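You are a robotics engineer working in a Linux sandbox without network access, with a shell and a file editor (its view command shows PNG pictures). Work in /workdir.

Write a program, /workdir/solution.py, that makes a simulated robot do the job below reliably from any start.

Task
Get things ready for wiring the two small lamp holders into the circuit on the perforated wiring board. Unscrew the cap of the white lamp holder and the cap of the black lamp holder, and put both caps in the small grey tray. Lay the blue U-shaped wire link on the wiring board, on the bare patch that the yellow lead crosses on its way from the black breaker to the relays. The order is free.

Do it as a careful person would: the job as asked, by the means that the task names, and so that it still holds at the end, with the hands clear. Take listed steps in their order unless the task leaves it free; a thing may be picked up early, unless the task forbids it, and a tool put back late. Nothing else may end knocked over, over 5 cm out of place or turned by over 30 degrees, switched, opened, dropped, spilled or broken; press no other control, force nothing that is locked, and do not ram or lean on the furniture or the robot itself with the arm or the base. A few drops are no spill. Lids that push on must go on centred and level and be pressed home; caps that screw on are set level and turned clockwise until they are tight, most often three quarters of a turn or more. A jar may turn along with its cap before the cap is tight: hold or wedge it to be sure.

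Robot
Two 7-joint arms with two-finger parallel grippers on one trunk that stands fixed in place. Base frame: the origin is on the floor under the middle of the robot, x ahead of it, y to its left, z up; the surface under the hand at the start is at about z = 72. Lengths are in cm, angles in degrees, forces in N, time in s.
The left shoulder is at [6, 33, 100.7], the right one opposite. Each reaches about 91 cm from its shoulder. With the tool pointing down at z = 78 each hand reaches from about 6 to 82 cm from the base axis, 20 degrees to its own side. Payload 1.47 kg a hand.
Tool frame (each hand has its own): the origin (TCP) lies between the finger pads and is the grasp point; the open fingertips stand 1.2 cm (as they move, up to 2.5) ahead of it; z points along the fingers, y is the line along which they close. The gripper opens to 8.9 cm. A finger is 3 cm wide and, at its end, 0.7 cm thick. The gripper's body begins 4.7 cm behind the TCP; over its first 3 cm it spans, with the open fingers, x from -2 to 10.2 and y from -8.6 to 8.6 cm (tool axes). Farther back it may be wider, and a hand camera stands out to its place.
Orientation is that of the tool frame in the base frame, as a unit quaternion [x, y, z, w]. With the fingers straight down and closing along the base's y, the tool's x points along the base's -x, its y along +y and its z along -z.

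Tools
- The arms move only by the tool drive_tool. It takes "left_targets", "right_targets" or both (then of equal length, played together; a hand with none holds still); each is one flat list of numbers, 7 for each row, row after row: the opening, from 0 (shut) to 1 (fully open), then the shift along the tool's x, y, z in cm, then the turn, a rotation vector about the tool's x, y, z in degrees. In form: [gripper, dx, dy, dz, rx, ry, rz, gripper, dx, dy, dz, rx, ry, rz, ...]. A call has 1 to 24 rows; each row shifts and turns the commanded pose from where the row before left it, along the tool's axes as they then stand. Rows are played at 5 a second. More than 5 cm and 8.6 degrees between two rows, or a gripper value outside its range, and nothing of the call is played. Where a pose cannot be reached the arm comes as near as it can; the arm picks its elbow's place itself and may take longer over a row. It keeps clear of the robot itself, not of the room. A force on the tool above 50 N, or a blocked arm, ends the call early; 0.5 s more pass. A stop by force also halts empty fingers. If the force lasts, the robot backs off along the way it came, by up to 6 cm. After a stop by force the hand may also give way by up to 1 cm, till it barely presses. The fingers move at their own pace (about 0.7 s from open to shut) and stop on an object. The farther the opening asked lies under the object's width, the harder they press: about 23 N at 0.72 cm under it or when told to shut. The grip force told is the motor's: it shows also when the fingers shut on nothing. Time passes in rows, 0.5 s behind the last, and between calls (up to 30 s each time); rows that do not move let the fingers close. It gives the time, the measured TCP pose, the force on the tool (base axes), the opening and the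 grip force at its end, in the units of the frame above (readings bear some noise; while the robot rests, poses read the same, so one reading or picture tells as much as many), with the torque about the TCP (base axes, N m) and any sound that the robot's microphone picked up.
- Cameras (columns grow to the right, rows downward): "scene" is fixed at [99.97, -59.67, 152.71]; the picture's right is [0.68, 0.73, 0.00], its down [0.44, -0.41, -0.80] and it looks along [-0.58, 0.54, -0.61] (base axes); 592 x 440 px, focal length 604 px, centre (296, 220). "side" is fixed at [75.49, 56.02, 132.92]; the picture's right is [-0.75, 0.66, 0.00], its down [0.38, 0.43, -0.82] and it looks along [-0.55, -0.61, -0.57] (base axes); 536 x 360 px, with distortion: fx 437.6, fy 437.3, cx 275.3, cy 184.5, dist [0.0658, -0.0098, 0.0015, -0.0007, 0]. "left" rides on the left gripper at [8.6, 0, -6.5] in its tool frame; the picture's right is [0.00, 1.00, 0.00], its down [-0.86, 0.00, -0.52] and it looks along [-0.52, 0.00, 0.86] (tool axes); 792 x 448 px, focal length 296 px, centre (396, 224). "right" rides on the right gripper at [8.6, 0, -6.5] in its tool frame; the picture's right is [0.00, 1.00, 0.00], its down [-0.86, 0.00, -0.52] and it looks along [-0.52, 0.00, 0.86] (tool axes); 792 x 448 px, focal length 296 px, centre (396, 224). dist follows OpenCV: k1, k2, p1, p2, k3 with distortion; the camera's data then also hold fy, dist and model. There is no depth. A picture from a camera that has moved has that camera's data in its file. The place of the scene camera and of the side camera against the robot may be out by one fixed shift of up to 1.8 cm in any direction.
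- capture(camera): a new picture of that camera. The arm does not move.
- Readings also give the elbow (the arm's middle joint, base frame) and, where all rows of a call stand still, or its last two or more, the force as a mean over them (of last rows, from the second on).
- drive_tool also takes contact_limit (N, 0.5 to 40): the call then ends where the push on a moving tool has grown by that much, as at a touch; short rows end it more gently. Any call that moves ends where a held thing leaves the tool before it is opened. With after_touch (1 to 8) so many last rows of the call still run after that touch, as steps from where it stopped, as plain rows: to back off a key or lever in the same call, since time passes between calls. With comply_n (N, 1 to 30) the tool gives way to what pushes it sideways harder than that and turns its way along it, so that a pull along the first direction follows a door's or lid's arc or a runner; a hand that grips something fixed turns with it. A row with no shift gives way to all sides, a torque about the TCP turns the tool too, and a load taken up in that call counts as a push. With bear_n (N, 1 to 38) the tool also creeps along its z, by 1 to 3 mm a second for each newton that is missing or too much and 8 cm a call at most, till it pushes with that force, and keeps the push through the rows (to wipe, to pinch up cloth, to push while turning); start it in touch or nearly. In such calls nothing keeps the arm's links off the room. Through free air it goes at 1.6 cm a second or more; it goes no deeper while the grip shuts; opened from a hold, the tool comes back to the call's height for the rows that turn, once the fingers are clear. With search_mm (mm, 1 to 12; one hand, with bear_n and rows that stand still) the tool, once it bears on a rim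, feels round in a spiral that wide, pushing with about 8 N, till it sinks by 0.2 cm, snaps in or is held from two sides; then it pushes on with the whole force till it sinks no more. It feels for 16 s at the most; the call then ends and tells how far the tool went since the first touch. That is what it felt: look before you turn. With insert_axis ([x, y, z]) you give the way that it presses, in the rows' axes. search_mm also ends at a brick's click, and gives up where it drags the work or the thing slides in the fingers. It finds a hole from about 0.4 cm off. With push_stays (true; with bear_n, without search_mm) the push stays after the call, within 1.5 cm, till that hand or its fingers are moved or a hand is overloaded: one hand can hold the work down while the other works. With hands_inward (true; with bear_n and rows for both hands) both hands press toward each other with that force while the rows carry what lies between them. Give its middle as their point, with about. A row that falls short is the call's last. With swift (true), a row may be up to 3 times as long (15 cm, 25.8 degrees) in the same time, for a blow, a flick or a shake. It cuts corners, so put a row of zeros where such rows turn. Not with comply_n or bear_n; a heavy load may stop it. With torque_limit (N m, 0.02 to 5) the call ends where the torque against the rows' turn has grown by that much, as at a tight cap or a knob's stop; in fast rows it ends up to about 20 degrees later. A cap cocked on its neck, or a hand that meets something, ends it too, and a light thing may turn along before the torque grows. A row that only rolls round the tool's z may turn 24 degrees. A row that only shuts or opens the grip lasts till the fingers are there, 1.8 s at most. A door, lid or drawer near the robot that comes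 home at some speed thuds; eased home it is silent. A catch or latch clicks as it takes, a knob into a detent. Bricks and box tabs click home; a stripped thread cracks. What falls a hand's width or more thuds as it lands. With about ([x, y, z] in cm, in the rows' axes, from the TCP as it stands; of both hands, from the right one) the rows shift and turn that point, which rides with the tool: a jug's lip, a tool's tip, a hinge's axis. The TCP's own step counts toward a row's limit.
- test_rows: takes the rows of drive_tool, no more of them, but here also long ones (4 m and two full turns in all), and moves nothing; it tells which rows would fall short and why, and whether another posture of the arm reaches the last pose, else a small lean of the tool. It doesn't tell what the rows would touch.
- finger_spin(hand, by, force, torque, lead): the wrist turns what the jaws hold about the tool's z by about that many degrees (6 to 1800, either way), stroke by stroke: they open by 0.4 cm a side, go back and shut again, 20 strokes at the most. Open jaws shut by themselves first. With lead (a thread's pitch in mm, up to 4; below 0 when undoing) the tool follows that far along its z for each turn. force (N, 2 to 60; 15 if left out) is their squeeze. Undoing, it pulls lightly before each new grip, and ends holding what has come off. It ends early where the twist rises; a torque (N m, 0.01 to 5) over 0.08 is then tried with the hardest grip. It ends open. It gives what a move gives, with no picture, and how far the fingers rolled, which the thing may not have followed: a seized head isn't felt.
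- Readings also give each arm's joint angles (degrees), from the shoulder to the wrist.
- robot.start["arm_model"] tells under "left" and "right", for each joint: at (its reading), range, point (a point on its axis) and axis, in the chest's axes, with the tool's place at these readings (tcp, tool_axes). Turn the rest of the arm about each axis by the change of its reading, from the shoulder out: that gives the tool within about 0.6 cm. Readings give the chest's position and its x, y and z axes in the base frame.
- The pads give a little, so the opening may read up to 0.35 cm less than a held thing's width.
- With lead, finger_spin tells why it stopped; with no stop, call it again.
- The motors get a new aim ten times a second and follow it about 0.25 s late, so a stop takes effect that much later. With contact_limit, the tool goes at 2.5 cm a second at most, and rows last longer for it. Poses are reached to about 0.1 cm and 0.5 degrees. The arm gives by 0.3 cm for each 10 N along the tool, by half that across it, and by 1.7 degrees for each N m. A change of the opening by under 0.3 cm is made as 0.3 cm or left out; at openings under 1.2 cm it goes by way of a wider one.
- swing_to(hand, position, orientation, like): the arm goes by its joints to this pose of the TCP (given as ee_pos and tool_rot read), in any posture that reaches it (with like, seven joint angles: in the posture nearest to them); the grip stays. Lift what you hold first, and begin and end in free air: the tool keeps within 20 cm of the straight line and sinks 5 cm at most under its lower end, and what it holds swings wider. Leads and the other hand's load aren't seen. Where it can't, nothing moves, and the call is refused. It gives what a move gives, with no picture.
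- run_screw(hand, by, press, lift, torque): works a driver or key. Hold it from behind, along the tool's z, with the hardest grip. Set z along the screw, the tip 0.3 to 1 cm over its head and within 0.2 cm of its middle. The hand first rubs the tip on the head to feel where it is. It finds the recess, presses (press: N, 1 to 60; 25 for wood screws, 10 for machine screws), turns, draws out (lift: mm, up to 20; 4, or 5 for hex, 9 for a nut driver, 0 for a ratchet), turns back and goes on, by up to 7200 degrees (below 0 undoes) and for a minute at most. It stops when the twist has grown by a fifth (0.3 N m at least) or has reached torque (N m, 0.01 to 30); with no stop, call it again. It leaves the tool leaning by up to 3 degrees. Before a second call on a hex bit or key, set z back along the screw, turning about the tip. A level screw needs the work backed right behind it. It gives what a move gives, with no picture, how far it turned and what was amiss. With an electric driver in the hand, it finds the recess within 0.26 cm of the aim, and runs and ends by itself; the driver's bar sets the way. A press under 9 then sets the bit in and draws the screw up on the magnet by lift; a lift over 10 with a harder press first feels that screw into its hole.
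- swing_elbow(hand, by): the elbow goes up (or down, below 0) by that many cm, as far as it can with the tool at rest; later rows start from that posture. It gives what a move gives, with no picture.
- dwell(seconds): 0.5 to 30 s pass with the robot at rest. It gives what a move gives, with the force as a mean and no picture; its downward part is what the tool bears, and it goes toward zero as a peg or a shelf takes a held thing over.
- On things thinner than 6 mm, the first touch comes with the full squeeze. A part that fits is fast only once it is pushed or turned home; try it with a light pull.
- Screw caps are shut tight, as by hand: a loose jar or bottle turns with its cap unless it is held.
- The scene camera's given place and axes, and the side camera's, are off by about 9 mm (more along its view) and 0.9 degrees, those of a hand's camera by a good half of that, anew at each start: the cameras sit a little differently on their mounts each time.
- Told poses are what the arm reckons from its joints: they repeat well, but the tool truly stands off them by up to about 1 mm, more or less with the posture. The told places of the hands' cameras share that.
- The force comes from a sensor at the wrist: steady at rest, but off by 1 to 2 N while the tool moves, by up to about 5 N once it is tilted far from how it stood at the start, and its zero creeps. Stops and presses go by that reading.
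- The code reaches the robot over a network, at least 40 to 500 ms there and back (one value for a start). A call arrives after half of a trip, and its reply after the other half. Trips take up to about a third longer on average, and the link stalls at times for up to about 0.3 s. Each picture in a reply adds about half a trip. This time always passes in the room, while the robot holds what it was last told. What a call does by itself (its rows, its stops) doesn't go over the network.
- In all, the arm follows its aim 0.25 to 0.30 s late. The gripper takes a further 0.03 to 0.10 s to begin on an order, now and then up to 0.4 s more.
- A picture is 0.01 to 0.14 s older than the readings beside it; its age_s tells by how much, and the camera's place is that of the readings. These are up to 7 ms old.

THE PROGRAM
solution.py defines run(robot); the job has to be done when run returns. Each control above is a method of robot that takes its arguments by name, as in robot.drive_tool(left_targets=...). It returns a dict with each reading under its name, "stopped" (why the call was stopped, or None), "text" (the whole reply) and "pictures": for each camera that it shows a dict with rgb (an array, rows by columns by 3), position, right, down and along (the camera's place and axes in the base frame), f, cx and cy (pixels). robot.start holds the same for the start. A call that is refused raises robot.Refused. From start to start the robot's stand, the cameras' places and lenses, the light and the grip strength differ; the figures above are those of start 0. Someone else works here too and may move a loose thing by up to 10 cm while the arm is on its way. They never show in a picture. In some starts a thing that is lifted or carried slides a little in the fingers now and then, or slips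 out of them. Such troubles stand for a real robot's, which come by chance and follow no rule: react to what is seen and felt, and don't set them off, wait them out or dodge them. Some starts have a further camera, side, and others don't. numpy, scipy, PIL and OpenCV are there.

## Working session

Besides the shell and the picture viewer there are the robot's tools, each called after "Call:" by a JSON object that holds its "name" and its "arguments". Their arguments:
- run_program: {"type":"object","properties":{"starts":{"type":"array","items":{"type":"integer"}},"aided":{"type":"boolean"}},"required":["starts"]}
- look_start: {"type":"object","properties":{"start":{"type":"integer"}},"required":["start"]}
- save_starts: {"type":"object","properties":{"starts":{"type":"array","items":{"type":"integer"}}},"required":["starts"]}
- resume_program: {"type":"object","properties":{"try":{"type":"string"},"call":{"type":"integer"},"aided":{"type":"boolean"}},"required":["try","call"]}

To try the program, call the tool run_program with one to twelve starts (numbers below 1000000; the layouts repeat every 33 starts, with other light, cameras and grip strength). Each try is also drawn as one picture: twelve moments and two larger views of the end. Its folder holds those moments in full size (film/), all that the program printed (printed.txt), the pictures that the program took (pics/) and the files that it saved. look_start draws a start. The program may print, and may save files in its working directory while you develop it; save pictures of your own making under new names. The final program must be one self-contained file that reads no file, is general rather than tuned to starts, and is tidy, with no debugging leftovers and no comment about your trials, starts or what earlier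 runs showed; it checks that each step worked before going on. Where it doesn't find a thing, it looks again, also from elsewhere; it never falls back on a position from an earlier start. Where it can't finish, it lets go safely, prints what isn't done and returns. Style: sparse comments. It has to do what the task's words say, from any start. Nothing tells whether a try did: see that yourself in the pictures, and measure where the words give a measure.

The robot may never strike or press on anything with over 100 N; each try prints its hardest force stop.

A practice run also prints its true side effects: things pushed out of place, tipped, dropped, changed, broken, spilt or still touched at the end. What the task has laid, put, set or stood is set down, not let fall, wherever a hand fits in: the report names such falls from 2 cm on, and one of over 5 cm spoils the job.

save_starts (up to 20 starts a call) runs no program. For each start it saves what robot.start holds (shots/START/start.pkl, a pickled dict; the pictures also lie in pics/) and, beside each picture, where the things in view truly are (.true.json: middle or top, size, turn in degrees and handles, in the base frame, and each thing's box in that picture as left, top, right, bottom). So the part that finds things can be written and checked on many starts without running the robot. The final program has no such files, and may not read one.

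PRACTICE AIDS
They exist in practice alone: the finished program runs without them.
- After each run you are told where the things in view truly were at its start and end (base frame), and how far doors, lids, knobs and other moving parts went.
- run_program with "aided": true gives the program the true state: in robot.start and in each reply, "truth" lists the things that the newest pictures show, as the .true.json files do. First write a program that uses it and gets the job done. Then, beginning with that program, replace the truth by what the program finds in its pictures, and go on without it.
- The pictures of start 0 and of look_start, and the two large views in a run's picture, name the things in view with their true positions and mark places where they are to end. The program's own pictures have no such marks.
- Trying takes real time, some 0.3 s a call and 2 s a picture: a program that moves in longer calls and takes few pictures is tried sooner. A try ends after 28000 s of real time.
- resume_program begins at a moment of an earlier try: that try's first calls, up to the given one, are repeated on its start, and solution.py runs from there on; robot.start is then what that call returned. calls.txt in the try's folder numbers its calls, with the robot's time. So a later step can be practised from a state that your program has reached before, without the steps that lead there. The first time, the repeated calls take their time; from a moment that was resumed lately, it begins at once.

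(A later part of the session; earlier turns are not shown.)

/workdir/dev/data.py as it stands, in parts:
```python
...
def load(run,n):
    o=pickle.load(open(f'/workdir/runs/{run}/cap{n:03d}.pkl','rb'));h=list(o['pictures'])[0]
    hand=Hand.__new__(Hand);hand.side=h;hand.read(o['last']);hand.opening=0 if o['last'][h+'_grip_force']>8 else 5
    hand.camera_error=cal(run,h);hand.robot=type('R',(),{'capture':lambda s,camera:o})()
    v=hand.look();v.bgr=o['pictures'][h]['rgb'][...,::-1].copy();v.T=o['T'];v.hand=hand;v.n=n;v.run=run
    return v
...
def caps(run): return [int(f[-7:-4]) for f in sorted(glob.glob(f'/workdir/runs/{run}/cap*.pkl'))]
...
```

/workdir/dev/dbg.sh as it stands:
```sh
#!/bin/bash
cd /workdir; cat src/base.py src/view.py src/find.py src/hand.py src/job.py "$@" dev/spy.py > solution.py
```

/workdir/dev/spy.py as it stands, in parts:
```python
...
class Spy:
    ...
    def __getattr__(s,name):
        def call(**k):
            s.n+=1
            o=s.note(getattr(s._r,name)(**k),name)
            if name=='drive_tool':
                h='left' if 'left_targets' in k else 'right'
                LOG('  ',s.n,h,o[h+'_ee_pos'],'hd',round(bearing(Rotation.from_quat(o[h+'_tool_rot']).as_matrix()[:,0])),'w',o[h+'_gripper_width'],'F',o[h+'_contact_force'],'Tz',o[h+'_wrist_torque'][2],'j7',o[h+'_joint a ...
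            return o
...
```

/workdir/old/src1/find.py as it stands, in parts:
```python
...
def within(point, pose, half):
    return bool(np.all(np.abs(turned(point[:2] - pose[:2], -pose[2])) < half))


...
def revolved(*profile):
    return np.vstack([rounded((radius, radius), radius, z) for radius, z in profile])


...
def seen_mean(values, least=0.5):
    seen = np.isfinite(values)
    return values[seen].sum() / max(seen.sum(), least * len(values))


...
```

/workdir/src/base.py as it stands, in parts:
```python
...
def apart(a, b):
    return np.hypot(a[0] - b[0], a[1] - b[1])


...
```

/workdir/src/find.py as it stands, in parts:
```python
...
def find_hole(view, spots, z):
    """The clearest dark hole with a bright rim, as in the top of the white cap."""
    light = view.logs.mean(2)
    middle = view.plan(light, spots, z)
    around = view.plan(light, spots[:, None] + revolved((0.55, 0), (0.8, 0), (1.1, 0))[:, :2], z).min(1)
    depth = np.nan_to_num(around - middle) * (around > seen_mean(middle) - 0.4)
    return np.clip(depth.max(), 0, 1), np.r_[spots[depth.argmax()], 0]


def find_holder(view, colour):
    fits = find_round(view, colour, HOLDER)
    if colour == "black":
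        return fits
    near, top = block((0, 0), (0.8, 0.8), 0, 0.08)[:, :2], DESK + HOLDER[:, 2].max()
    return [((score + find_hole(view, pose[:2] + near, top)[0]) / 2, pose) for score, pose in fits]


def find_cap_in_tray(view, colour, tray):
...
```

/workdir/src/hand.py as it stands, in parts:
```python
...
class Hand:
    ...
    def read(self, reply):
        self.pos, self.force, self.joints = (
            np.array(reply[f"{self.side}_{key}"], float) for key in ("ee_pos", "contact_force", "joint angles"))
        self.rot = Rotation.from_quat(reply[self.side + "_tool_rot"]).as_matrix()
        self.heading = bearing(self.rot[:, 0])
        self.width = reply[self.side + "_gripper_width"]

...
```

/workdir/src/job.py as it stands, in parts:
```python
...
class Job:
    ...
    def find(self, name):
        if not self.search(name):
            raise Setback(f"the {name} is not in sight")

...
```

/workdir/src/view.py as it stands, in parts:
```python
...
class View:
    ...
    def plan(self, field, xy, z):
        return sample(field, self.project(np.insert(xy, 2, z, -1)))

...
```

Call:
{"name": "run_program", "arguments": {"starts": [13,14,17,18,19,20], "aided": true}}

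```text
start 13: the program ran to its end; ended at 585 s after 398 calls; force stops 0; side effects: none; picture: runs/016_start13/film.png
truly, at the start (base frame, cm): blue wire link middle [32.3, -2.0, 72.1], turned 0.0 degrees; free corner of the practice board top [46.5, -25.0, 73.6], turned -90.0 degrees; white lamp holder middle [40.0, 20.0, 73.7], turned -90.0 degrees; black lamp holder middle [45.0, -5.0, 73.7], turned -90.0 degrees; white holder cap middle [40.0, 20.0, 76.8], turned -90.0 degrees; first relay dial cover middle [49.3, -30.3, 81.4], turned to -0.0 degrees (shut 0.0, open 110.0); first relay test button middle [49.5, -31.7, 81.4], slid to -0.0 (shut 0.0, open 0.2); narrow yellow wire link middle [43.1, 10.0, 72.5], turned 56.0 degrees; white charging cable middle [50.1, 29.9, 74.9]; feed lead relay end middle [47.0, -30.0, 79.6], turned -3.0 degrees; narrow black wire link middle [38.0, 10.2, 72.5], turned 33.0 degrees; first relay reset button middle [48.9, -32.9, 81.2], slid to -0.0 (shut 0.0, open 0.2); yellow feed lead middle [42.0, -23.7, 77.0]; grey link tray middle [38.0, 8.0, 73.1], turned 0.0 degrees; charging cable plug middle [50.8, 11.1, 72.3], turned -78.0 degrees; breaker lever middle [38.1, -24.4, 76.9], turned to -22.0 degrees (shut -22.0, open 22.0)
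truly, at the end (base frame, cm): blue wire link middle [48.6, -24.1, 73.7], turned 90.0 degrees; free corner of the practice board top [46.5, -25.0, 73.6], turned -90.0 degrees; white lamp holder middle [40.0, 20.0, 73.7], turned -90.0 degrees; black lamp holder middle [44.9, -5.2, 73.7], turned -70.0 degrees; second relay reset button middle [48.6, -37.6, 81.2], slid to -0.0 (shut 0.0, open 0.2); second relay test button middle [49.3, -36.4, 81.4], slid to -0.0 (shut 0.0, open 0.2); second relay dial cover middle [49.1, -35.0, 81.4], turned to -0.0 degrees (shut 0.0, open 110.0); green rocker switch middle [38.1, -33.7, 75.4], turned to -8.0 degrees (shut -8.0, open 8.0); first relay reset button middle [48.9, -32.9, 81.2], slid to -0.0 (shut 0.0, open 0.2); first relay test button middle [49.5, -31.7, 81.4], slid to -0.0 (shut 0.0, open 0.2); first relay dial cover middle [49.3, -30.3, 81.4], turned to -0.0 degrees (shut 0.0, open 110.0); breaker lever middle [38.1, -24.4, 76.9], turned to -22.0 degrees (shut -22.0, open 22.0); red switch lead end middle [37.4, -28.4, 74.5], turned 91.0 degrees; breaker rear load screw middle [38.9, -27.6, 75.1], turned to 0.0 degrees (shut 0.0, open 540.0); red switch lead middle [39.3, -30.9, 74.2]; yellow feed lead middle [42.0, -23.7, 77.0]
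truly, parts that move: first relay dial cover turns from 0 (shut) to 110 (open) degrees: -0 at the start, -0 to -0 on the way, -0 at the end; first relay test button slides from 0 (shut) to 2 (open) mm: -0 at the start, -0 to -0 on the way, -0 at the end; first relay reset button slides from 0 (shut) to 2 (open) mm: -0 at the start, -0 to -0 on the way, -0 at the end; breaker lever turns from -22 (shut) to 22 (open) degrees: -22 at the start, -22 to -22 on the way, -22 at the end; second relay reset button slides from 0 (shut) to 2 (open) mm: -0 at the start, -0 to -0 on the way, -0 at the end; second relay dial cover turns from 0 (shut) to 110 (open) degrees: -0 at the start, -0 to -0 on the way, -0 at the end; second relay test button slides from 0 (shut) to 2 (open) mm: -0 at the start, -0 to -0 on the way, -0 at the end; green rocker switch turns from -8 (shut) to 8 (open) degrees: -8 at the start, -8 to -8 on the way, -8 at the end
Setback: the white holder is not in sight
Setback: the white holder is no longer where it was
Setback: the white holder is no longer where it was
Setback: the white holder is no longer where it was
Setback: the white holder is no longer where it was
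Setback: the white holder is no longer where it was
Setback: the white holder is no longer where it was
Setback: the white holder is no longer where it was
Setback: the white holder is no longer where it was
Setback: the white holder is no longer where it was
Not done: the white cap in the tray

start 14: the program ran to its end; ended at 557 s after 352 calls; force stops 0; side effects: none; picture: runs/016_start14/film.png
truly, at the start (base frame, cm): blue wire link middle [32.3, 3.0, 72.1], turned 0.0 degrees; free corner of the practice board top [46.5, -20.0, 73.6], turned -90.0 degrees; white lamp holder middle [40.0, 25.0, 73.7], turned -90.0 degrees; black lamp holder middle [45.0, 0.0, 73.7], turned -90.0 degrees; first relay dial cover middle [49.3, -25.3, 81.4], turned to -0.0 degrees (shut 0.0, open 110.0); first relay current dial middle [49.5, -25.4, 81.1], turned to 0.0 degrees (shut 0.0, open 126.0); first relay test button middle [49.5, -26.7, 81.4], slid to -0.0 (shut 0.0, open 0.2); first relay reset button middle [48.9, -27.9, 81.2], slid to -0.0 (shut 0.0, open 0.2); feed lead relay end middle [47.0, -25.0, 79.6], turned -3.0 degrees; second relay dial cover middle [49.1, -30.0, 81.4], turned to -0.0 degrees (shut 0.0, open 110.0); second relay current dial middle [49.2, -30.1, 81.1], turned to 63.0 degrees (shut 0.0, open 126.0); second relay test button middle [49.3, -31.4, 81.4], slid to -0.0 (shut 0.0, open 0.2); second relay reset button middle [48.6, -32.6, 81.2], slid to -0.0 (shut 0.0, open 0.2); yellow feed lead middle [42.0, -18.7, 77.0]; breaker lever middle [38.1, -19.4, 76.9], turned to -22.0 degrees (shut -22.0, open 22.0); breaker rear line screw middle [38.8, -16.8, 75.1], turned to 0.0 degrees (shut 0.0, open 540.0)
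truly, at the end (base frame, cm): blue wire link middle [48.5, -19.2, 73.7], turned 90.0 degrees; free corner of the practice board top [46.5, -20.0, 73.6], turned -90.0 degrees; white lamp holder middle [40.0, 25.0, 73.7], turned -90.0 degrees; black lamp holder middle [45.0, 0.1, 73.7], turned -87.0 degrees; second relay reset button middle [48.6, -32.6, 81.2], slid to -0.0 (shut 0.0, open 0.2); second relay test button middle [49.3, -31.4, 81.4], slid to -0.0 (shut 0.0, open 0.2); second relay dial cover middle [49.1, -30.0, 81.4], turned to -0.0 degrees (shut 0.0, open 110.0); green rocker switch middle [38.1, -28.7, 75.4], turned to -8.0 degrees (shut -8.0, open 8.0); white holder cap middle [40.0, 25.0, 76.8], turned -90.0 degrees; red switch lead middle [39.3, -25.9, 74.2]; red switch lead end middle [37.4, -23.4, 74.5], turned 91.0 degrees; breaker lever middle [38.1, -19.4, 76.9], turned to -22.0 degrees (shut -22.0, open 22.0); wiring practice board middle [44.0, -27.0, 76.6], turned -90.0 degrees; yellow feed lead middle [42.0, -18.7, 77.0]; white charging cable middle [50.1, 34.9, 74.9]; white charger middle [54.0, 46.9, 77.1], turned -77.0 degrees
truly, parts that move: first relay dial cover turns from 0 (shut) to 110 (open) degrees: -0 at the start, -0 to -0 on the way, -0 at the end; first relay current dial turns from 0 (shut) to 126 (open) degrees: 0 at the start, 0 to 0 on the way, 0 at the end; first relay test button slides from 0 (shut) to 2 (open) mm: -0 at the start, -0 to -0 on the way, -0 at the end; first relay reset button slides from 0 (shut) to 2 (open) mm: -0 at the start, -0 to -0 on the way, -0 at the end; second relay dial cover turns from 0 (shut) to 110 (open) degrees: -0 at the start, -0 to -0 on the way, -0 at the end; second relay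 current dial turns from 0 (shut) to 126 (open) degrees: 63 at the start, 63 to 63 on the way, 63 at the end; second relay test button slides from 0 (shut) to 2 (open) mm: -0 at the start, -0 to -0 on the way, -0 at the end; second relay reset button slides from 0 (shut) to 2 (open) mm: -0 at the start, -0 to -0 on the way, -0 at the end
Setback: the white holder is no longer where it was
Setback: the white holder is no longer where it was
Setback: the white holder is no longer where it was
Setback: the white holder is no longer where it was
Setback: the white holder is no longer where it was
Setback: the white holder is no longer where it was
Setback: the white holder is no longer where it was
Setback: the white holder is no longer where it was
Setback: the white holder is no longer where it was
Setback: the white holder is no longer where it was
Not done: the white cap in the tray

start 17: the program ran to its end; ended at 460 s after 353 calls; force stops 0; side effects: none; picture: runs/016_start17/film.png
truly, at the start (base frame, cm): blue wire link middle [32.3, 3.0, 72.1], turned 0.0 degrees; free corner of the practice board top [46.5, -20.0, 73.6], turned -90.0 degrees; white lamp holder middle [40.0, 25.0, 73.7], turned -90.0 degrees; black lamp holder middle [45.0, 0.0, 73.7], turned -90.0 degrees; first relay dial cover middle [49.3, -25.3, 81.4], turned to -0.0 degrees (shut 0.0, open 110.0); first relay current dial middle [49.5, -25.4, 81.1], turned to 0.0 degrees (shut 0.0, open 126.0); first relay test button middle [49.5, -26.7, 81.4], slid to -0.0 (shut 0.0, open 0.2); feed lead relay end middle [47.0, -25.0, 79.6], turned -3.0 degrees; yellow feed lead middle [42.0, -18.7, 77.0]; first relay reset button middle [48.9, -27.9, 81.2],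 slid to -0.0 (shut 0.0, open 0.2); breaker lever middle [38.1, -19.4, 76.9], turned to -22.0 degrees (shut -22.0, open 22.0); second relay dial cover middle [49.1, -30.0, 81.4], turned to -0.0 degrees (shut 0.0, open 110.0); breaker rear line screw middle [38.8, -16.8, 75.1], turned to 0.0 degrees (shut 0.0, open 540.0); second relay current dial middle [49.2, -30.1, 81.1], turned to 63.0 degrees (shut 0.0, open 126.0); white holder cap middle [40.0, 25.0, 76.8], turned -90.0 degrees; breaker front line screw middle [37.2, -16.8, 75.1], turned to 0.0 degrees (shut 0.0, open 540.0)
truly, at the end (base frame, cm): blue wire link middle [48.7, -19.3, 73.7], turned 85.0 degrees; free corner of the practice board top [46.5, -20.0, 73.6], turned -90.0 degrees; white lamp holder middle [40.0, 25.0, 73.7], turned -90.0 degrees; black lamp holder middle [44.7, 0.3, 73.7], turned -87.0 degrees; second relay dial cover middle [49.1, -30.0, 81.4], turned to -0.0 degrees (shut 0.0, open 110.0); green rocker switch middle [38.1, -28.7, 75.4], turned to -8.0 degrees (shut -8.0, open 8.0); white holder cap middle [40.0, 25.0, 76.8], turned -90.0 degrees; first relay dial cover middle [49.3, -25.3, 81.4], turned to -0.0 degrees (shut 0.0, open 110.0); red switch lead middle [39.3, -25.9, 74.2]; red switch lead end middle [37.4, -23.4, 74.5], turned 91.0 degrees; breaker lever middle [38.1, -19.4, 76.9], turned to -22.0 degrees (shut -22.0, open 22.0); wiring practice board middle [44.0, -27.0, 76.6], turned -90.0 degrees; yellow feed lead middle [42.0, -18.7, 77.0]; white charging cable middle [50.1, 34.9, 74.9]; white charger middle [54.0, 46.9, 77.1], turned -77.0 degrees; black lamp cord middle [34.6, 60.1, 73.8]
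truly, parts that move: first relay dial cover turns from 0 (shut) to 110 (open) degrees: -0 at the start, -0 to -0 on the way, -0 at the end; first relay current dial turns from 0 (shut) to 126 (open) degrees: 0 at the start, 0 to 0 on the way, 0 at the end; first relay test button slides from 0 (shut) to 2 (open) mm: -0 at the start, -0 to -0 on the way, -0 at the end; first relay reset button slides from 0 (shut) to 2 (open) mm: -0 at the start, -0 to -0 on the way, -0 at the end; breaker lever turns from -22 (shut) to 22 (open) degrees: -22 at the start, -22 to -22 on the way, -22 at the end; second relay dial cover turns from 0 (shut) to 110 (open) degrees: -0 at the start, -0 to -0 on the way, -0 at the end; breaker rear line screw turns from 0 (shut) to 540 (open) degrees: 0 at the start, 0 to 0 on the way, 0 at the end; second relay current dial turns from 0 (shut) to 126 (open) degrees: 63 at the start, 63 to 63 on the way, 63 at the end
Setback: the white holder is no longer where it was
Setback: the white holder is no longer where it was
Setback: the white holder is no longer where it was
Setback: the white holder is no longer where it was
Setback: the white holder is no longer where it was
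Setback: the white holder is no longer where it was
Setback: the white holder is no longer where it was
Setback: the white holder is no longer where it was
Setback: the white holder is no longer where it was
Setback: the white holder is no longer where it was
Not done: the white cap in the tray

start 18: the program ran to its end; ended at 536 s after 362 calls; force stops 0; side effects: none; picture: runs/016_start18/film.png
truly, at the start (base frame, cm): blue wire link middle [32.3, 3.0, 72.1], turned 0.0 degrees; free corner of the practice board top [46.5, -20.0, 73.6], turned -90.0 degrees; white lamp holder middle [40.0, 25.0, 73.7], turned -90.0 degrees; black lamp holder middle [45.0, 0.0, 73.7], turned -90.0 degrees; white holder cap middle [40.0, 25.0, 76.8], turned -90.0 degrees; yellow feed lead middle [42.0, -18.6, 77.0]; breaker lever middle [38.1, -19.4, 76.9], turned to -22.0 degrees (shut -22.0, open 22.0); first relay dial cover middle [49.3, -25.3, 81.4], turned to -0.0 degrees (shut 0.0, open 110.0); first relay current dial middle [49.5, -25.3, 81.1], turned to 0.0 degrees (shut 0.0, open 126.0); feed lead relay end middle [47.0, -25.0, 79.6], turned -3.0 degrees; first relay test button middle [49.5, -26.7, 81.4], slid to -0.0 (shut 0.0, open 0.2); black holder cap middle [45.0, 0.0, 76.8], turned -90.0 degrees; first relay reset button middle [48.9, -27.9, 81.2], slid to -0.0 (shut 0.0, open 0.2); feed lead breaker end middle [37.2, -16.0, 74.5], turned -89.0 degrees; narrow yellow wire link middle [43.1, 15.1, 72.5], turned 56.0 degrees; second relay dial cover middle [49.1, -30.0, 81.4], turned to -0.0 degrees (shut 0.0, open 110.0)
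truly, at the end (base frame, cm): blue wire link middle [48.3, -19.3, 73.7], turned 92.0 degrees; free corner of the practice board top [46.5, -20.0, 73.6], turned -90.0 degrees; white lamp holder middle [40.0, 25.0, 73.7], turned -90.0 degrees; black lamp holder middle [45.0, 0.1, 73.7], turned -86.0 degrees; second relay test button middle [49.3, -31.4, 81.4], slid to -0.0 (shut 0.0, open 0.2); second relay dial cover middle [49.1, -30.0, 81.4], turned to -0.0 degrees (shut 0.0, open 110.0); green rocker switch middle [38.1, -28.7, 75.4], turned to -8.0 degrees (shut -8.0, open 8.0); second relay current dial middle [49.2, -30.1, 81.1], turned to 63.0 degrees (shut 0.0, open 126.0); first relay reset button middle [48.9, -27.9, 81.2], slid to -0.0 (shut 0.0, open 0.2); first relay test button middle [49.5, -26.7, 81.4], slid to -0.0 (shut 0.0, open 0.2); white holder cap middle [40.0, 25.0, 76.8], turned -90.0 degrees; feed lead relay end middle [47.0, -25.0, 79.6], turned -3.0 degrees; first relay dial cover middle [49.3, -25.3, 81.4], turned to -0.0 degrees (shut 0.0, open 110.0); first relay current dial middle [49.5, -25.3, 81.1], turned to 0.0 degrees (shut 0.0, open 126.0); red switch lead middle [39.3, -25.9, 74.2]; red switch lead end middle [37.4, -23.4, 74.5], turned 91.0 degrees
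truly, parts that move: breaker lever turns from -22 (shut) to 22 (open) degrees: -22 at the start, -22 to -22 on the way, -22 at the end; first relay dial cover turns from 0 (shut) to 110 (open) degrees: -0 at the start, -0 to -0 on the way, -0 at the end; first relay current dial turns from 0 (shut) to 126 (open) degrees: 0 at the start, 0 to 0 on the way, 0 at the end; first relay test button slides from 0 (shut) to 2 (open) mm: -0 at the start, -0 to -0 on the way, -0 at the end; first relay reset button slides from 0 (shut) to 2 (open) mm: -0 at the start, -0 to -0 on the way, -0 at the end; second relay dial cover turns from 0 (shut) to 110 (open) degrees: -0 at the start, -0 to -0 on the way, -0 at the end; second relay reset button slides from 0 (shut) to 2 (open) mm: -0 at the start, -0 to -0 on the way, -0 at the end; second relay test button slides from 0 (shut) to 2 (open) mm: -0 at the start, -0 to -0 on the way, -0 at the end
Setback: the white holder is no longer where it was
Setback: the white holder is no longer where it was
Setback: the white holder is no longer where it was
Setback: the white holder is no longer where it was
Setback: the white holder is no longer where it was
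Setback: the white holder is no longer where it was
Setback: the white holder is no longer where it was
Setback: the white holder is no longer where it was
Setback: the white holder is no longer where it was
Setback: the white holder is no longer where it was
Not done: the white cap in the tray

start 19: the program ran to its end; ended at 516 s after 388 calls; force stops 0; side effects: none; picture: runs/016_start19/film.png
truly, at the start (base frame, cm): blue wire link middle [32.3, 3.0, 72.1], turned 0.0 degrees; free corner of the practice board top [46.5, -20.0, 73.6], turned -90.0 degrees; white lamp holder middle [40.0, 25.0, 73.7], turned -90.0 degrees; black lamp holder middle [45.0, 0.0, 73.7], turned -90.0 degrees; first relay dial cover middle [49.3, -25.3, 81.4], turned to -0.0 degrees (shut 0.0, open 110.0); first relay current dial middle [49.5, -25.4, 81.1], turned to 0.0 degrees (shut 0.0, open 126.0); first relay test button middle [49.5, -26.7, 81.4], slid to -0.0 (shut 0.0, open 0.2); feed lead relay end middle [47.0, -25.0, 79.6], turned -3.0 degrees; first relay reset button middle [48.9, -27.9, 81.2], slid to -0.0 (shut 0.0, open 0.2); yellow feed lead middle [42.0, -18.7, 77.0]; breaker lever middle [38.1, -19.4, 76.9], turned to -22.0 degrees (shut -22.0, open 22.0); second relay dial cover middle [49.1, -30.0, 81.4], turned to -0.0 degrees (shut 0.0, open 110.0); second relay current dial middle [49.2, -30.1, 81.1], turned to 63.0 degrees (shut 0.0, open 126.0); second relay test button middle [49.3, -31.4, 81.4], slid to -0.0 (shut 0.0, open 0.2); breaker rear line screw middle [38.8, -16.8, 75.1], turned to 0.0 degrees (shut 0.0, open 540.0); white holder cap middle [40.0, 25.0, 76.8], turned -90.0 degrees
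truly, at the end (base frame, cm): blue wire link middle [48.5, -19.3, 73.7], turned 91.0 degrees; free corner of the practice board top [46.5, -20.0, 73.6], turned -90.0 degrees; white lamp holder middle [40.0, 25.0, 73.7], turned -90.0 degrees; black lamp holder middle [44.9, 0.1, 73.7], turned -84.0 degrees; second relay reset button middle [48.6, -32.6, 81.2], slid to -0.0 (shut 0.0, open 0.2); second relay test button middle [49.3, -31.4, 81.4], slid to -0.0 (shut 0.0, open 0.2); second relay dial cover middle [49.1, -30.0, 81.4], turned to -0.0 degrees (shut 0.0, open 110.0); green rocker switch middle [38.1, -28.7, 75.4], turned to -8.0 degrees (shut -8.0, open 8.0); second relay current dial middle [49.2, -30.1, 81.1], turned to 63.0 degrees (shut 0.0, open 126.0); first relay reset button middle [48.9, -27.9, 81.2], slid to -0.0 (shut 0.0, open 0.2); first relay test button middle [49.5, -26.7, 81.4], slid to -0.0 (shut 0.0, open 0.2); white holder cap middle [40.0, 25.0, 76.8], turned -90.0 degrees; first relay dial cover middle [49.3, -25.3, 81.4], turned to -0.0 degrees (shut 0.0, open 110.0); first relay current dial middle [49.5, -25.4, 81.1], turned to 0.0 degrees (shut 0.0, open 126.0); red switch lead middle [39.3, -25.9, 74.2]; red switch lead end middle [37.4, -23.4, 74.5], turned 91.0 degrees
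truly, parts that move: first relay dial cover turns from 0 (shut) to 110 (open) degrees: -0 at the start, -0 to -0 on the way, -0 at the end; first relay current dial turns from 0 (shut) to 126 (open) degrees: 0 at the start, 0 to 0 on the way, 0 at the end; first relay test button slides from 0 (shut) to 2 (open) mm: -0 at the start, -0 to -0 on the way, -0 at the end; first relay reset button slides from 0 (shut) to 2 (open) mm: -0 at the start, -0 to -0 on the way, -0 at the end; breaker lever turns from -22 (shut) to 22 (open) degrees: -22 at the start, -22 to -22 on the way, -22 at the end; second relay dial cover turns from 0 (shut) to 110 (open) degrees: -0 at the start, -0 to -0 on the way, -0 at the end; second relay current dial turns from 0 (shut) to 126 (open) degrees: 63 at the start, 63 to 63 on the way, 63 at the end; second relay test button slides from 0 (shut) to 2 (open) mm: -0 at the start, -0 to -0 on the way, -0 at the end
Setback: the white holder is no longer where it was
Setback: the white holder is no longer where it was
Setback: the white holder is no longer where it was
Setback: the white holder is no longer where it was
Setback: the white holder is no longer where it was
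Setback: the white holder is no longer where it was
Setback: the white holder is no longer where it was
Setback: the white holder is no longer where it was
Setback: the white holder is no longer where it was
Setback: the white holder is no longer where it was
Not done: the white cap in the tray

start 20: the program ran to its end; ended at 444 s after 347 calls; force stops 0; side effects: none; picture: runs/016_start20/film.png
truly, at the start (base frame, cm): blue wire link middle [32.3, 3.0, 72.1], turned 0.0 degrees; free corner of the practice board top [46.5, -20.0, 73.6], turned -90.0 degrees; white lamp holder middle [40.0, 25.0, 73.7], turned -90.0 degrees; black lamp holder middle [45.0, 0.0, 73.7], turned -90.0 degrees; white holder cap middle [40.0, 25.0, 76.8], turned -90.0 degrees; white charging cable middle [50.1, 34.9, 74.9]; charging cable plug middle [50.8, 16.1, 72.3], turned -78.0 degrees; narrow yellow wire link middle [43.1, 15.0, 72.5], turned 56.0 degrees; narrow black wire link middle [38.0, 15.2, 72.5], turned 33.0 degrees; wide orange wire link middle [43.9, 9.9, 72.5], turned 125.0 degrees; grey link tray middle [38.0, 13.0, 73.1], turned 0.0 degrees; empty blister pack middle [60.3, 34.2, 72.5], turned -28.0 degrees; yellow feed lead middle [42.0, -18.7, 77.0]; breaker lever middle [38.1, -19.4, 76.9], turned to -22.0 degrees (shut -22.0, open 22.0); wide grey wire link middle [38.6, 9.8, 72.5], turned 102.0 degrees; first relay dial cover middle [49.3, -25.3, 81.4], turned to -0.0 degrees (shut 0.0, open 110.0)
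truly, at the end (base frame, cm): blue wire link middle [48.2, -19.1, 73.7], turned 90.0 degrees; free corner of the practice board top [46.5, -20.0, 73.6], turned -90.0 degrees; white lamp holder middle [40.0, 25.0, 73.7], turned -90.0 degrees; black lamp holder middle [45.1, 0.1, 73.7], turned -87.0 degrees; second relay reset button middle [48.6, -32.6, 81.2], slid to -0.0 (shut 0.0, open 0.2); second relay test button middle [49.3, -31.4, 81.4], slid to -0.0 (shut 0.0, open 0.2); second relay dial cover middle [49.1, -30.0, 81.4], turned to -0.0 degrees (shut 0.0, open 110.0); green rocker switch middle [38.1, -28.7, 75.4], turned to -8.0 degrees (shut -8.0, open 8.0); first relay reset button middle [48.9, -27.9, 81.2], slid to -0.0 (shut 0.0, open 0.2); first relay test button middle [49.5, -26.7, 81.4], slid to -0.0 (shut 0.0, open 0.2); white holder cap middle [40.0, 25.0, 76.8], turned -90.0 degrees; first relay dial cover middle [49.3, -25.3, 81.4], turned to -0.0 degrees (shut 0.0, open 110.0); first relay current dial middle [49.5, -25.4, 81.1], turned to 0.0 degrees (shut 0.0, open 126.0); red switch lead middle [39.3, -25.9, 74.2]; red switch lead end middle [37.4, -23.4, 74.5], turned 91.0 degrees; breaker lever middle [38.1, -19.4, 76.9], turned to -22.0 degrees (shut -22.0, open 22.0)
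truly, parts that move: breaker lever turns from -22 (shut) to 22 (open) degrees: -22 at the start, -22 to -22 on the way, -22 at the end; first relay dial cover turns from 0 (shut) to 110 (open) degrees: -0 at the start, -0 to -0 on the way, -0 at the end; second relay reset button slides from 0 (shut) to 2 (open) mm: -0 at the start, -0 to -0 on the way, -0 at the end; second relay test button slides from 0 (shut) to 2 (open) mm: -0 at the start, -0 to -0 on the way, -0 at the end; second relay dial cover turns from 0 (shut) to 110 (open) degrees: -0 at the start, -0 to -0 on the way, -0 at the end; second relay current dial turns from 0 (shut) to 126 (open) degrees: 63 at the start, 63 to 63 on the way, 63 at the end; green rocker switch turns from -8 (shut) to 8 (open) degrees: -8 at the start, -8 to -8 on the way, -8 at the end; first relay reset button slides from 0 (shut) to 2 (open) mm: -0 at the start, -0 to -0 on the way, -0 at the end
Setback: the white holder is no longer where it was
Setback: the white holder is no longer where it was
Setback: the white holder is no longer where it was
Setback: the white holder is no longer where it was
Setback: the white holder is no longer where it was
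Setback: the white holder is no longer where it was
Setback: the white holder is no longer where it was
Setback: the white holder is no longer where it was
Setback: the white holder is no longer where it was
Setback: the white holder is no longer where it was
Not done: the white cap in the tray
```

```bash
cd /workdir; for s in 13 14 17 18; do echo == $s; grep -h "white holder\|AXIS" runs/016_start$s/log.txt | head -16; done
```

```text
== 13
SIGHT 7 | white holder  | 0.5 0.13 0.66 | [ 0.21 -0.41] [54.6 44.9  0. ]
SIGHT 12 | white holder  | 0.5 0 0.66 | [ 0.02 -0.15] 
SIGHT 16 | white holder  | 0 0.1 0.66 |  [33.   1.2  0. ]
SIGHT 21 | white holder  | 0.5 0.11 0.66 | [ 0.17 -0.36] [54.1 31.2  0. ]
SIGHT 26 | white holder  | 0.5 0 0.66 | [-0.06 -0.08] 
SIGHT 45 | white holder  | 0 0.05 0.66 |  [33.1  1.9  0. ]
SIGHT 49 | white holder  | 0.5 0 0.66 | [ 0.03 -0.17] 
SIGHT 54 | white holder  | 0.5 0.05 0.66 | [ 0.14 -0.47] [ 42.9 -18.1   0. ]
SIGHT 63 | white holder  | 0.5 0.04 0.66 | [ 0.02 -0.08] [54.1 30.2  0. ]
AXIS black lamp holder right [-0.15  0.14]
SIGHT 144 | white holder  | 0.52 0.06 0.66 | [ 0.16 -0.47] [ 42.9 -18.    0. ]
SIGHT 152 | white holder  | 0.5 0.05 0.66 | [ 0.14 -0.43] [ 42.9 -18.    0. ]
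SIGHT 160 | white holder  | 0.5 0.12 0.66 | [ 0.22 -0.4 ] [54.5 31.9  0. ]
SIGHT 165 | white holder  | 0.5 0 0.66 | [ 0.02 -0.28] 
SIGHT 170 | white holder  | 0.59 0 0.66 | [ 0.12 -0.11] 
SIGHT 175 | white holder  | 0.5 0 0.66 | [-0.01 -0.1 ] 
== 14
SIGHT 6 | white holder  | 0.5 0.12 0.66 | [ 0.2  -0.55] [54.7 36.1  0. ]
SIGHT 11 | white holder  | 0.5 0 0.66 | [-0.01 -0.31] 
SIGHT 15 | white holder  | 0 0.05 0.66 |  [44.9  6.2  0. ]
SIGHT 20 | white holder  | 0.5 0.07 0.66 | [ 0.18 -0.55] [53.9 35.   0. ]
SIGHT 25 | white holder  | 0.5 0 0.66 | [-0.01 -0.27] 
SIGHT 30 | white holder  | 0.5 0.06 0.66 | [ 0.03 -0.69] [ 43.1 -15.    0. ]
SIGHT 50 | white holder  | 0 0.09 0.66 |  [32.9  6.   0. ]
SIGHT 54 | white holder  | 0.5 0.36 0.66 | [-0.01 -0.3 ] [ 58.  -28.7   0. ]
SIGHT 59 | white holder  | 0.5 0.08 0.66 | [ 0.15 -0.57] [ 43.2 -13.8   0. ]
SIGHT 68 | white holder  | 0.5 0.03 0.66 | [ 0.01 -0.24] [54. 35.  0.]
AXIS black lamp holder left [ 0.01 -0.08]
SIGHT 141 | white holder  | 0.5 0.07 0.66 | [ 0.17 -0.58] [ 42.9 -13.3   0. ]
SIGHT 149 | white holder  | 0.5 0.11 0.66 | [ 0.16 -0.56] [ 42.9 -13.2   0. ]
SIGHT 157 | white holder  | 0.5 0.13 0.66 | [ 0.19 -0.55] [54.6 36.1  0. ]
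SIGHT 162 | white holder  | 0 0.14 0.66 |  [40.7 21.9  0. ]
SIGHT 167 | white holder  | 0.99 0.0 0.66 | [ 0.2  -0.25] [ 37.  -13.6   0. ]
== 17
SIGHT 7 | white holder  | 0.5 0.14 0.66 | [0.03 0.09] [53.9 35.6  0. ]
SIGHT 12 | white holder  | 0.4 0 0.66 | [ 0.11 -0.08] 
SIGHT 16 | white holder  | 0 0.09 0.66 |  [33.1  6.3  0. ]
SIGHT 21 | white holder  | 0.5 0.14 0.66 | [0.02 0.09] [53.8 35.6  0. ]
SIGHT 25 | white holder  | 0.5 0.08 0.66 | [-0.06 -0.01] [39.7 27.5  0. ]
SIGHT 45 | white holder  | 0 0.09 0.66 |  [33.   6.1  0. ]
SIGHT 49 | white holder  | 0.5 0.37 0.66 | [0.02 0.1 ] [ 58.2 -28.5   0. ]
SIGHT 54 | white holder  | 0.5 0.05 0.66 | [-0.03  0.05] [ 48.4 -14.4   0. ]
SIGHT 62 | white holder  | 0.5 0 0.66 | [0.02 0.12] 
AXIS black lamp holder left [-0.09 -0.04]
SIGHT 139 | white holder  | 0.5 0.04 0.66 | [-0.02  0.06] [ 42.6 -12.3   0. ]
SIGHT 147 | white holder  | 0.5 0.07 0.66 | [-0.08  0.1 ] [ 42.5 -12.3   0. ]
SIGHT 155 | white holder  | 0.5 0.14 0.66 | [0.03 0.08] [53.8 35.6  0. ]
SIGHT 160 | white holder  | 0 0.13 0.66 |  [40.8 22.3  0. ]
SIGHT 165 | white holder  | 0.99 0 0.66 | [-0.03  0.36] 
SIGHT 169 | white holder  | 0.99 0.02 0.66 | [0.04 0.28] [ 42.9 -12.3   0. ]
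== 18
SIGHT 6 | white holder  | 0.5 0.08 0.66 | [ 0.05 -0.41] [53.9 35.   0. ]
SIGHT 11 | white holder  | 0.37 0 0.66 | [-0.24 -0.66] 
SIGHT 15 | white holder  | 0 0.09 0.66 |  [32.9  5.8  0. ]
SIGHT 20 | white holder  | 0.5 0.05 0.66 | [ 0.04 -0.41] [54.9 36.   0. ]
SIGHT 24 | white holder  | 0.5 0 0.66 | [-0.19 -0.48] 
SIGHT 44 | white holder  | 0 0.09 0.66 |  [32.9  5.5  0. ]
SIGHT 48 | white holder  | 0.5 0 0.66 | [-0.12 -0.84] 
SIGHT 53 | white holder  | 0.5 0.04 0.66 | [-0.   -0.41] [ 43.5 -13.6   0. ]
SIGHT 62 | white holder  | 0.5 0.04 0.66 | [-0.12 -0.45] [53.9 34.7  0. ]
AXIS black lamp holder left [0.13 0.05]
SIGHT 137 | white holder  | 0.5 0.04 0.66 | [ 0.   -0.38] [ 43.7 -14.7   0. ]
SIGHT 145 | white holder  | 0.5 0.05 0.66 | [ 0.   -0.44] [ 43.5 -14.2   0. ]
SIGHT 153 | white holder  | 0.5 0.09 0.66 | [ 0.06 -0.44] [53.9 34.9  0. ]
SIGHT 158 | white holder  | 0.44 0 0.66 | [-0.24 -0.69] 
SIGHT 163 | white holder  | 0.99 0 0.66 | [ 0.15 -0.1 ] 
SIGHT 167 | white holder  | 1.0 0.16 0.66 | [ 0.16 -0.24] [53.9 48.1  0. ]
```

```bash
cd /workdir && grep -h AXIS runs/016_start*/log.txt; grep -v SIGHT runs/016_start13/log.txt | awk '/AXIS/{f=1} f{print; n++} n>62{exit}' | cut -c1-150
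```

```text
AXIS black lamp holder right [-0.15  0.14]
AXIS black lamp holder left [ 0.01 -0.08]
AXIS black lamp holder left [-0.09 -0.04]
AXIS black lamp holder left [0.13 0.05]
AXIS black lamp holder left [0.01 0.15]
AXIS black lamp holder left [ 0.01 -0.06]
AXIS black lamp holder right [-0.15  0.14]
   73 right [44.85, -4.96, 78.61] hd 160 w 4.97 F [-0.3, 0.4, 0.1] Tz 0.0 j7 -87.2
   74 right [44.85, -5.0, 80.23] hd 160 w 4.97 F [0.7, 0.3, 0.2] Tz 0.01 j7 -88.4
   75 right [44.96, -5.02, 80.16] hd -37 w 4.97 F [-0.1, 0.2, 0.1] Tz -0.01 j7 86.7
   76 right [44.92, -4.97, 80.17] hd -36 w 1.44 F [-0.2, 0.3, -0.2] Tz 0.0 j7 86.7
   77 right [44.94, -4.97, 80.14] hd -36 w 1.44 F [0.2, 0.2, 12.9] Tz -0.01 j7 86.9
   78 right [44.94, -4.96, 80.14] hd -36 w 1.44 F [-0.5, -0.5, 14.8] Tz 0.0 j7 87.0
   79 right [44.93, -4.97, 79.92] hd -36 w 1.44 F [1.7, 1.9, 21.8] Tz 0.02 j7 87.0
   80 right [44.93, -4.97, 79.92] hd -36 w 1.44 F [-1.0, -0.4, 29.2] Tz 0.01 j7 87.1
   81 right [44.93, -4.95, 79.93] hd -7 w 1.44 F [-0.2, -1.0, 30.2] Tz -0.04 j7 60.4
   82 right [44.94, -4.95, 79.93] hd -6 w 1.44 F [-0.8, -0.9, 23.6] Tz -0.03 j7 60.3
   83 right [44.95, -4.93, 79.97] hd 63 w 1.44 F [-0.3, -0.8, 24.4] Tz -0.02 j7 -1.9
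   84 right [44.94, -4.94, 79.97] hd 63 w 1.44 F [1.7, 1.7, 20.9] Tz -0.02 j7 -2.0
   85 right [44.95, -4.93, 79.97] hd 63 w 1.44 F [-0.4, -0.8, 24.3] Tz -0.01 j7 -2.0
   86 right [44.95, -4.93, 79.97] hd 63 w 1.44 F [0.4, -0.1, 21.9] Tz -0.02 j7 -2.0
   87 right [44.95, -4.92, 80.02] hd 134 w 1.44 F [1.3, 0.8, 21.4] Tz -0.02 j7 -63.8
   88 right [44.96, -4.92, 80.02] hd 134 w 1.44 F [-0.3, -1.2, 22.6] Tz 0.0 j7 -63.8
   89 right [44.96, -4.91, 80.06] hd -156 w 1.44 F [0.5, -2.0, 23.7] Tz -0.03 j7 -128.0
   90 right [45.06, -5.08, 80.06] hd -156 w 1.44 F [-0.8, 0.9, 2.3] Tz 0.01 j7 -128.6
   91 right [45.08, -5.11, 80.0] hd -156 w 5.0 F [0.2, 0.6, -0.3] Tz -0.01 j7 -128.6
   92 right [44.89, -5.02, 80.34] hd -156 w 5.0 F [0.1, 0.5, 0.0] Tz -0.01 j7 -128.5
   93 right [44.89, -4.97, 80.35] hd -33 w 5.0 F [-0.4, 0.5, 0.0] Tz -0.01 j7 83.0
   94 right [44.91, -4.93, 80.36] hd -33 w 1.4 F [0.0, 0.7, 0.0] Tz 0.01 j7 83.0
   95 right [44.87, -4.98, 80.34] hd -33 w 1.4 F [-2.3, -1.8, 15.0] Tz -0.01 j7 83.1
   96 right [44.85, -4.97, 80.34] hd -33 w 1.4 F [0.1, 0.0, 13.3] Tz 0.0 j7 83.2
   97 right [44.85, -4.97, 80.3] hd -33 w 1.4 F [-1.0, -0.2, 22.0] Tz 0.0 j7 83.3
   98 right [44.85, -5.26, 80.08] hd 37 w 1.36 F [2.0, -2.9, 18.5] Tz -0.02 j7 21.4
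   99 right [44.85, -5.29, 80.08] hd 37 w 1.36 F [0.6, -0.3, 22.2] Tz -0.03 j7 20.9
   100 right [45.06, -5.3, 80.13] hd 107 w 1.36 F [3.9, -1.2, 23.8] Tz -0.01 j7 -40.5
   101 right [45.1, -5.31, 80.12] hd 107 w 1.36 F [1.6, 0.3, 22.2] Tz -0.02 j7 -40.9
   102 right [45.11, -5.31, 80.12] hd 107 w 1.36 F [-1.1, -1.2, 23.2] Tz -0.03 j7 -41.0
   103 right [45.11, -5.31, 80.12] hd 107 w 1.36 F [1.0, 1.6, 19.7] Tz -0.02 j7 -41.0
   104 right [45.11, -5.31, 80.12] hd 107 w 1.36 F [0.0, 0.9, 22.1] Tz -0.02 j7 -41.0
   105 right [45.21, -5.17, 80.22] hd 177 w 1.36 F [3.3, 3.5, 21.1] Tz -0.03 j7 -103.6
   106 right [45.37, -5.14, 80.18] hd 177 w 1.36 F [-0.6, 1.5, 3.3] Tz -0.01 j7 -104.5
   107 right [45.41, -5.15, 80.19] hd 177 w 1.36 F [-1.6, 0.2, 2.8] Tz 0.0 j7 -104.6
   108 right [45.39, -5.22, 80.08] hd 177 w 4.97 F [-0.3, 0.7, -0.2] Tz -0.01 j7 -104.2
   109 right [44.81, -4.95, 80.42] hd 177 w 4.97 F [0.4, 0.4, 0.2] Tz -0.01 j7 -104.0
   110 right [44.9, -4.95, 80.45] hd -35 w 4.97 F [0.0, 0.5, -0.2] Tz 0.0 j7 84.8
   111 right [44.88, -4.93, 80.44] hd -35 w 1.4 F [-0.1, 0.8, 0.1] Tz 0.0 j7 84.7
   112 right [44.84, -5.01, 80.4] hd -35 w 1.4 F [-0.9, -1.6, 14.7] Tz -0.01 j7 84.9
   113 right [44.84, -5.02, 80.39] hd -35 w 1.4 F [-1.0, 0.9, 13.9] Tz -0.03 j7 84.8
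   114 right [44.82, -5.03, 80.38] hd -35 w 1.4 F [0.9, 0.3, 20.0] Tz -0.03 j7 85.1
   115 right [44.82, -5.3, 80.21] hd 35 w 1.4 F [1.0, -4.1, 19.4] Tz -0.02 j7 22.6
   116 right [44.83, -5.31, 80.21] hd 35 w 1.4 F [1.0, -0.9, 20.1] Tz -0.02 j7 22.2
   117 right [44.83, -5.31, 80.21] hd 35 w 1.4 F [0.2, 0.7, 22.1] Tz -0.03 j7 22.0
   118 right [45.05, -5.32, 80.24] hd 105 w 1.4 F [4.6, 0.8, 22.5] Tz -0.03 j7 -39.0
   119 right [45.1, -5.3, 80.22] hd 105 w 1.4 F [2.7, -0.2, 21.8] Tz -0.02 j7 -39.3
   120 right [45.09, -5.31, 80.23] hd 105 w 1.4 F [0.3, 0.8, 22.3] Tz -0.01 j7 -39.5
   121 right [45.1, -5.07, 80.25] hd 175 w 1.4 F [2.0, 4.2, 21.3] Tz -0.03 j7 -102.0
   122 right [45.22, -5.14, 80.24] hd 175 w 1.4 F [-0.2, 2.3, 1.9] Tz -0.01 j7 -102.5
   123 right [45.26, -5.1, 80.24] hd 175 w 1.4 F [-0.9, 0.5, 2.9] Tz 0.0 j7 -102.5
   124 right [45.25, -5.12, 80.24] hd 175 w 1.4 F [-0.1, 0.5, 0.0] Tz 0.0 j7 -102.5
   125 right [45.25, -5.1, 80.26] hd 175 w 4.97 F [0.1, 0.4, -0.4] Tz -0.01 j7 -102.5
   126 right [44.83, -4.93, 78.66] hd 175 w 4.97 F [0.1, 0.4, -0.4] Tz -0.02 j7 -101.0
   127 right [44.81, -4.93, 78.64] hd 175 w 3.36 F [0.0, 0.3, -0.1] Tz -0.01 j7 -101.0
   128 right [44.8, -4.94, 79.7] hd 175 w 3.36 F [0.1, 0.5, -0.3] Tz -0.01 j7 -101.7
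   129 right [43.44, -2.22, 79.69] hd -3 w 3.36 F [0.0, 0.7, -0.1] Tz -0.01 j7 60.7
   130 right [42.96, -1.34, 79.71] hd -63 w 3.36 F [-0.1, 0.7, -0.2] Tz 0.0 j7 116.3
BODY black 0.87679419579444
   132 right [42.96, -1.33, 79.72] hd -63 w 3.36 F [0.1, 0.8, -0.5] Tz 0.0 j7 116.2
   133 right [40.55, 8.02, 79.61] hd 0 w 3.36 F [-0.2, 0.5, -0.2] Tz -0.01 j7 71.2
   135 right [40.6, 7.94, 79.68] hd 0 w 3.36 F [0.0, 0.6, -0.3] Tz 0.0 j7 71.1
```

```bash
cd /workdir && python3 - <<'E'
def sub(path, old, new):
    s=open(path).read(); assert s.count(old)==1,(path,old,s.count(old)); open(path,'w').write(s.replace(old,new))
sub('src/find.py','''    around = view.plan(light, spots[:, None] + revolved((0.55, 0), (0.8, 0), (1.1, 0))[:, :2], z).min(1)
    depth = np.nan_to_num(around - middle) * (around > seen_mean(middle) - 0.4)
''','''    around = view.plan(light, spots[:, None] + revolved((0.55, 0), (0.8, 0), (1.1, 0))[:, :2], z)
    depth = np.nan_to_num(around.min(1) - middle) * (around.mean(1) > seen_mean(middle) - 0.4)
''')
sub('dev/spy.py',"""'j7',o[h+'_joint angles'][6])""","""'j7',o[h+'_joint angles'][6],*[f"{k[0]}{k.split()[-1][0]} {s.T[k]['centre']} y{s.T[k]['yaw']} t{s.T[k].get('tilt')}" for k in('black lamp holder','black holder cap','white lamp holder','white holder cap') if k in s.T and apart(s.T[k]['centre'],o[h+'_ee_pos'])<3 and o[h+'_ee_pos'][2]<83])""")
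E
cat > dev/w4.py <<'E'
exec(open('/workdir/dev/data.py').read())
from multiprocessing import Pool
def one(a):
    run,n=a;v=load(run,n);out=[]
    if 'white lamp holder' not in v.T or 'white holder cap' not in v.T or v.hand.holding: return out
    c=v.T['white lamp holder']['centre'];cap=v.T['white holder cap']['centre']
    capped=apart(c,cap)<0.5
    fits=find_holder(v,'white')
    if capped and apart(c,v.hand.pos)<5:
        out.append(('true z%d'%round(v.hand.pos[2]),max([s for s,p in fits if apart(p,c)<1.5],default=0),run,n))
    out+=[('bare' if apart(p,c)<2.5 else 'cap' if apart(p,cap)<3 else 'false',s,run,n) for s,p in fits if not(capped and apart(p,c)<2.5)]
    t=v.T.get('grey link tray')
    if t:
        tray=np.r_[t['centre'][:2],t['yaw']]
        if apart(tray,v.hand.pos)<6:
            s,p=find_cap_in_tray(v,'white',tray)[0]
            out.append((('in tray' if within(np.array(cap),tray,(8,6)) else 'not in tray')+' z%d'%round(v.hand.pos[2]),s,run,n))
    return out
J=[(os.path.basename(d),n) for pat in sys.argv[1:] for d in sorted(glob.glob(f'/workdir/runs/{pat}')) for n in caps(os.path.basename(d))]
with Pool(2) as P: R=[r for o in P.map(one,J) for r in o]
for k in sorted({r[0] for r in R}):
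    a=sorted([r for r in R if r[0]==k],key=lambda r:r[1]);print(k,len(a),np.percentile([r[1] for r in a],[0,10,50,90,100]),a[0][2:],a[-1][2:])
E
time python3 dev/w4.py '015_*' '016_start13' '016_start18' '016_start19'
```

```text
bare 92 [0.14 0.3  0.39 0.51 0.55] ('015_start12', 258) ('015_start17', 275)
cap 82 [0.01 0.02 0.05 0.09 0.5 ] ('015_start0', 186) ('015_start15', 199)
false 2962 [0.   0.03 0.07 0.16 0.58] ('015_start12', 219) ('016_start18', 62)
in tray z100 32 [0.2  0.33 0.99 1.   1.  ] ('015_start17', 378) ('015_start17', 374)
not in tray z100 72 [0.09 0.12 0.15 0.22 0.24] ('016_start13', 359) ('016_start18', 270)
not in tray z88 39 [0.19 0.19 0.23 0.27 0.37] ('016_start19', 257) ('016_start19', 376)
true z100 39 [0.76 0.99 1.   1.   1.  ] ('015_start13', 148) ('016_start19', 380)
true z82 49 [0.97 0.98 0.99 1.   1.  ] ('016_start18', 341) ('016_start13', 223)
real	0m59.521s
user	1m48.716s
sys	0m5.628s
```

```bash
cd /workdir && dev/dbg.sh && cat > dev/w5.py <<'E'
exec(open('/workdir/dev/data.py').read())
v=load('016_start18',62);print(v.hand.pos,sorted([(round(float(s),2),p.round(1).tolist()) for s,p in find_holder(v,'white')])[-4:])
E
python3 dev/w5.py
```

```text
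[46.94 -0.   99.96] [(0.09, [38.5, -32.8, 0.0]), (0.11, [44.5, 17.2, 0.0]), (0.58, [52.0, -16.5, 0.0]), (0.86, [39.9, 24.6, 0.0])]
```

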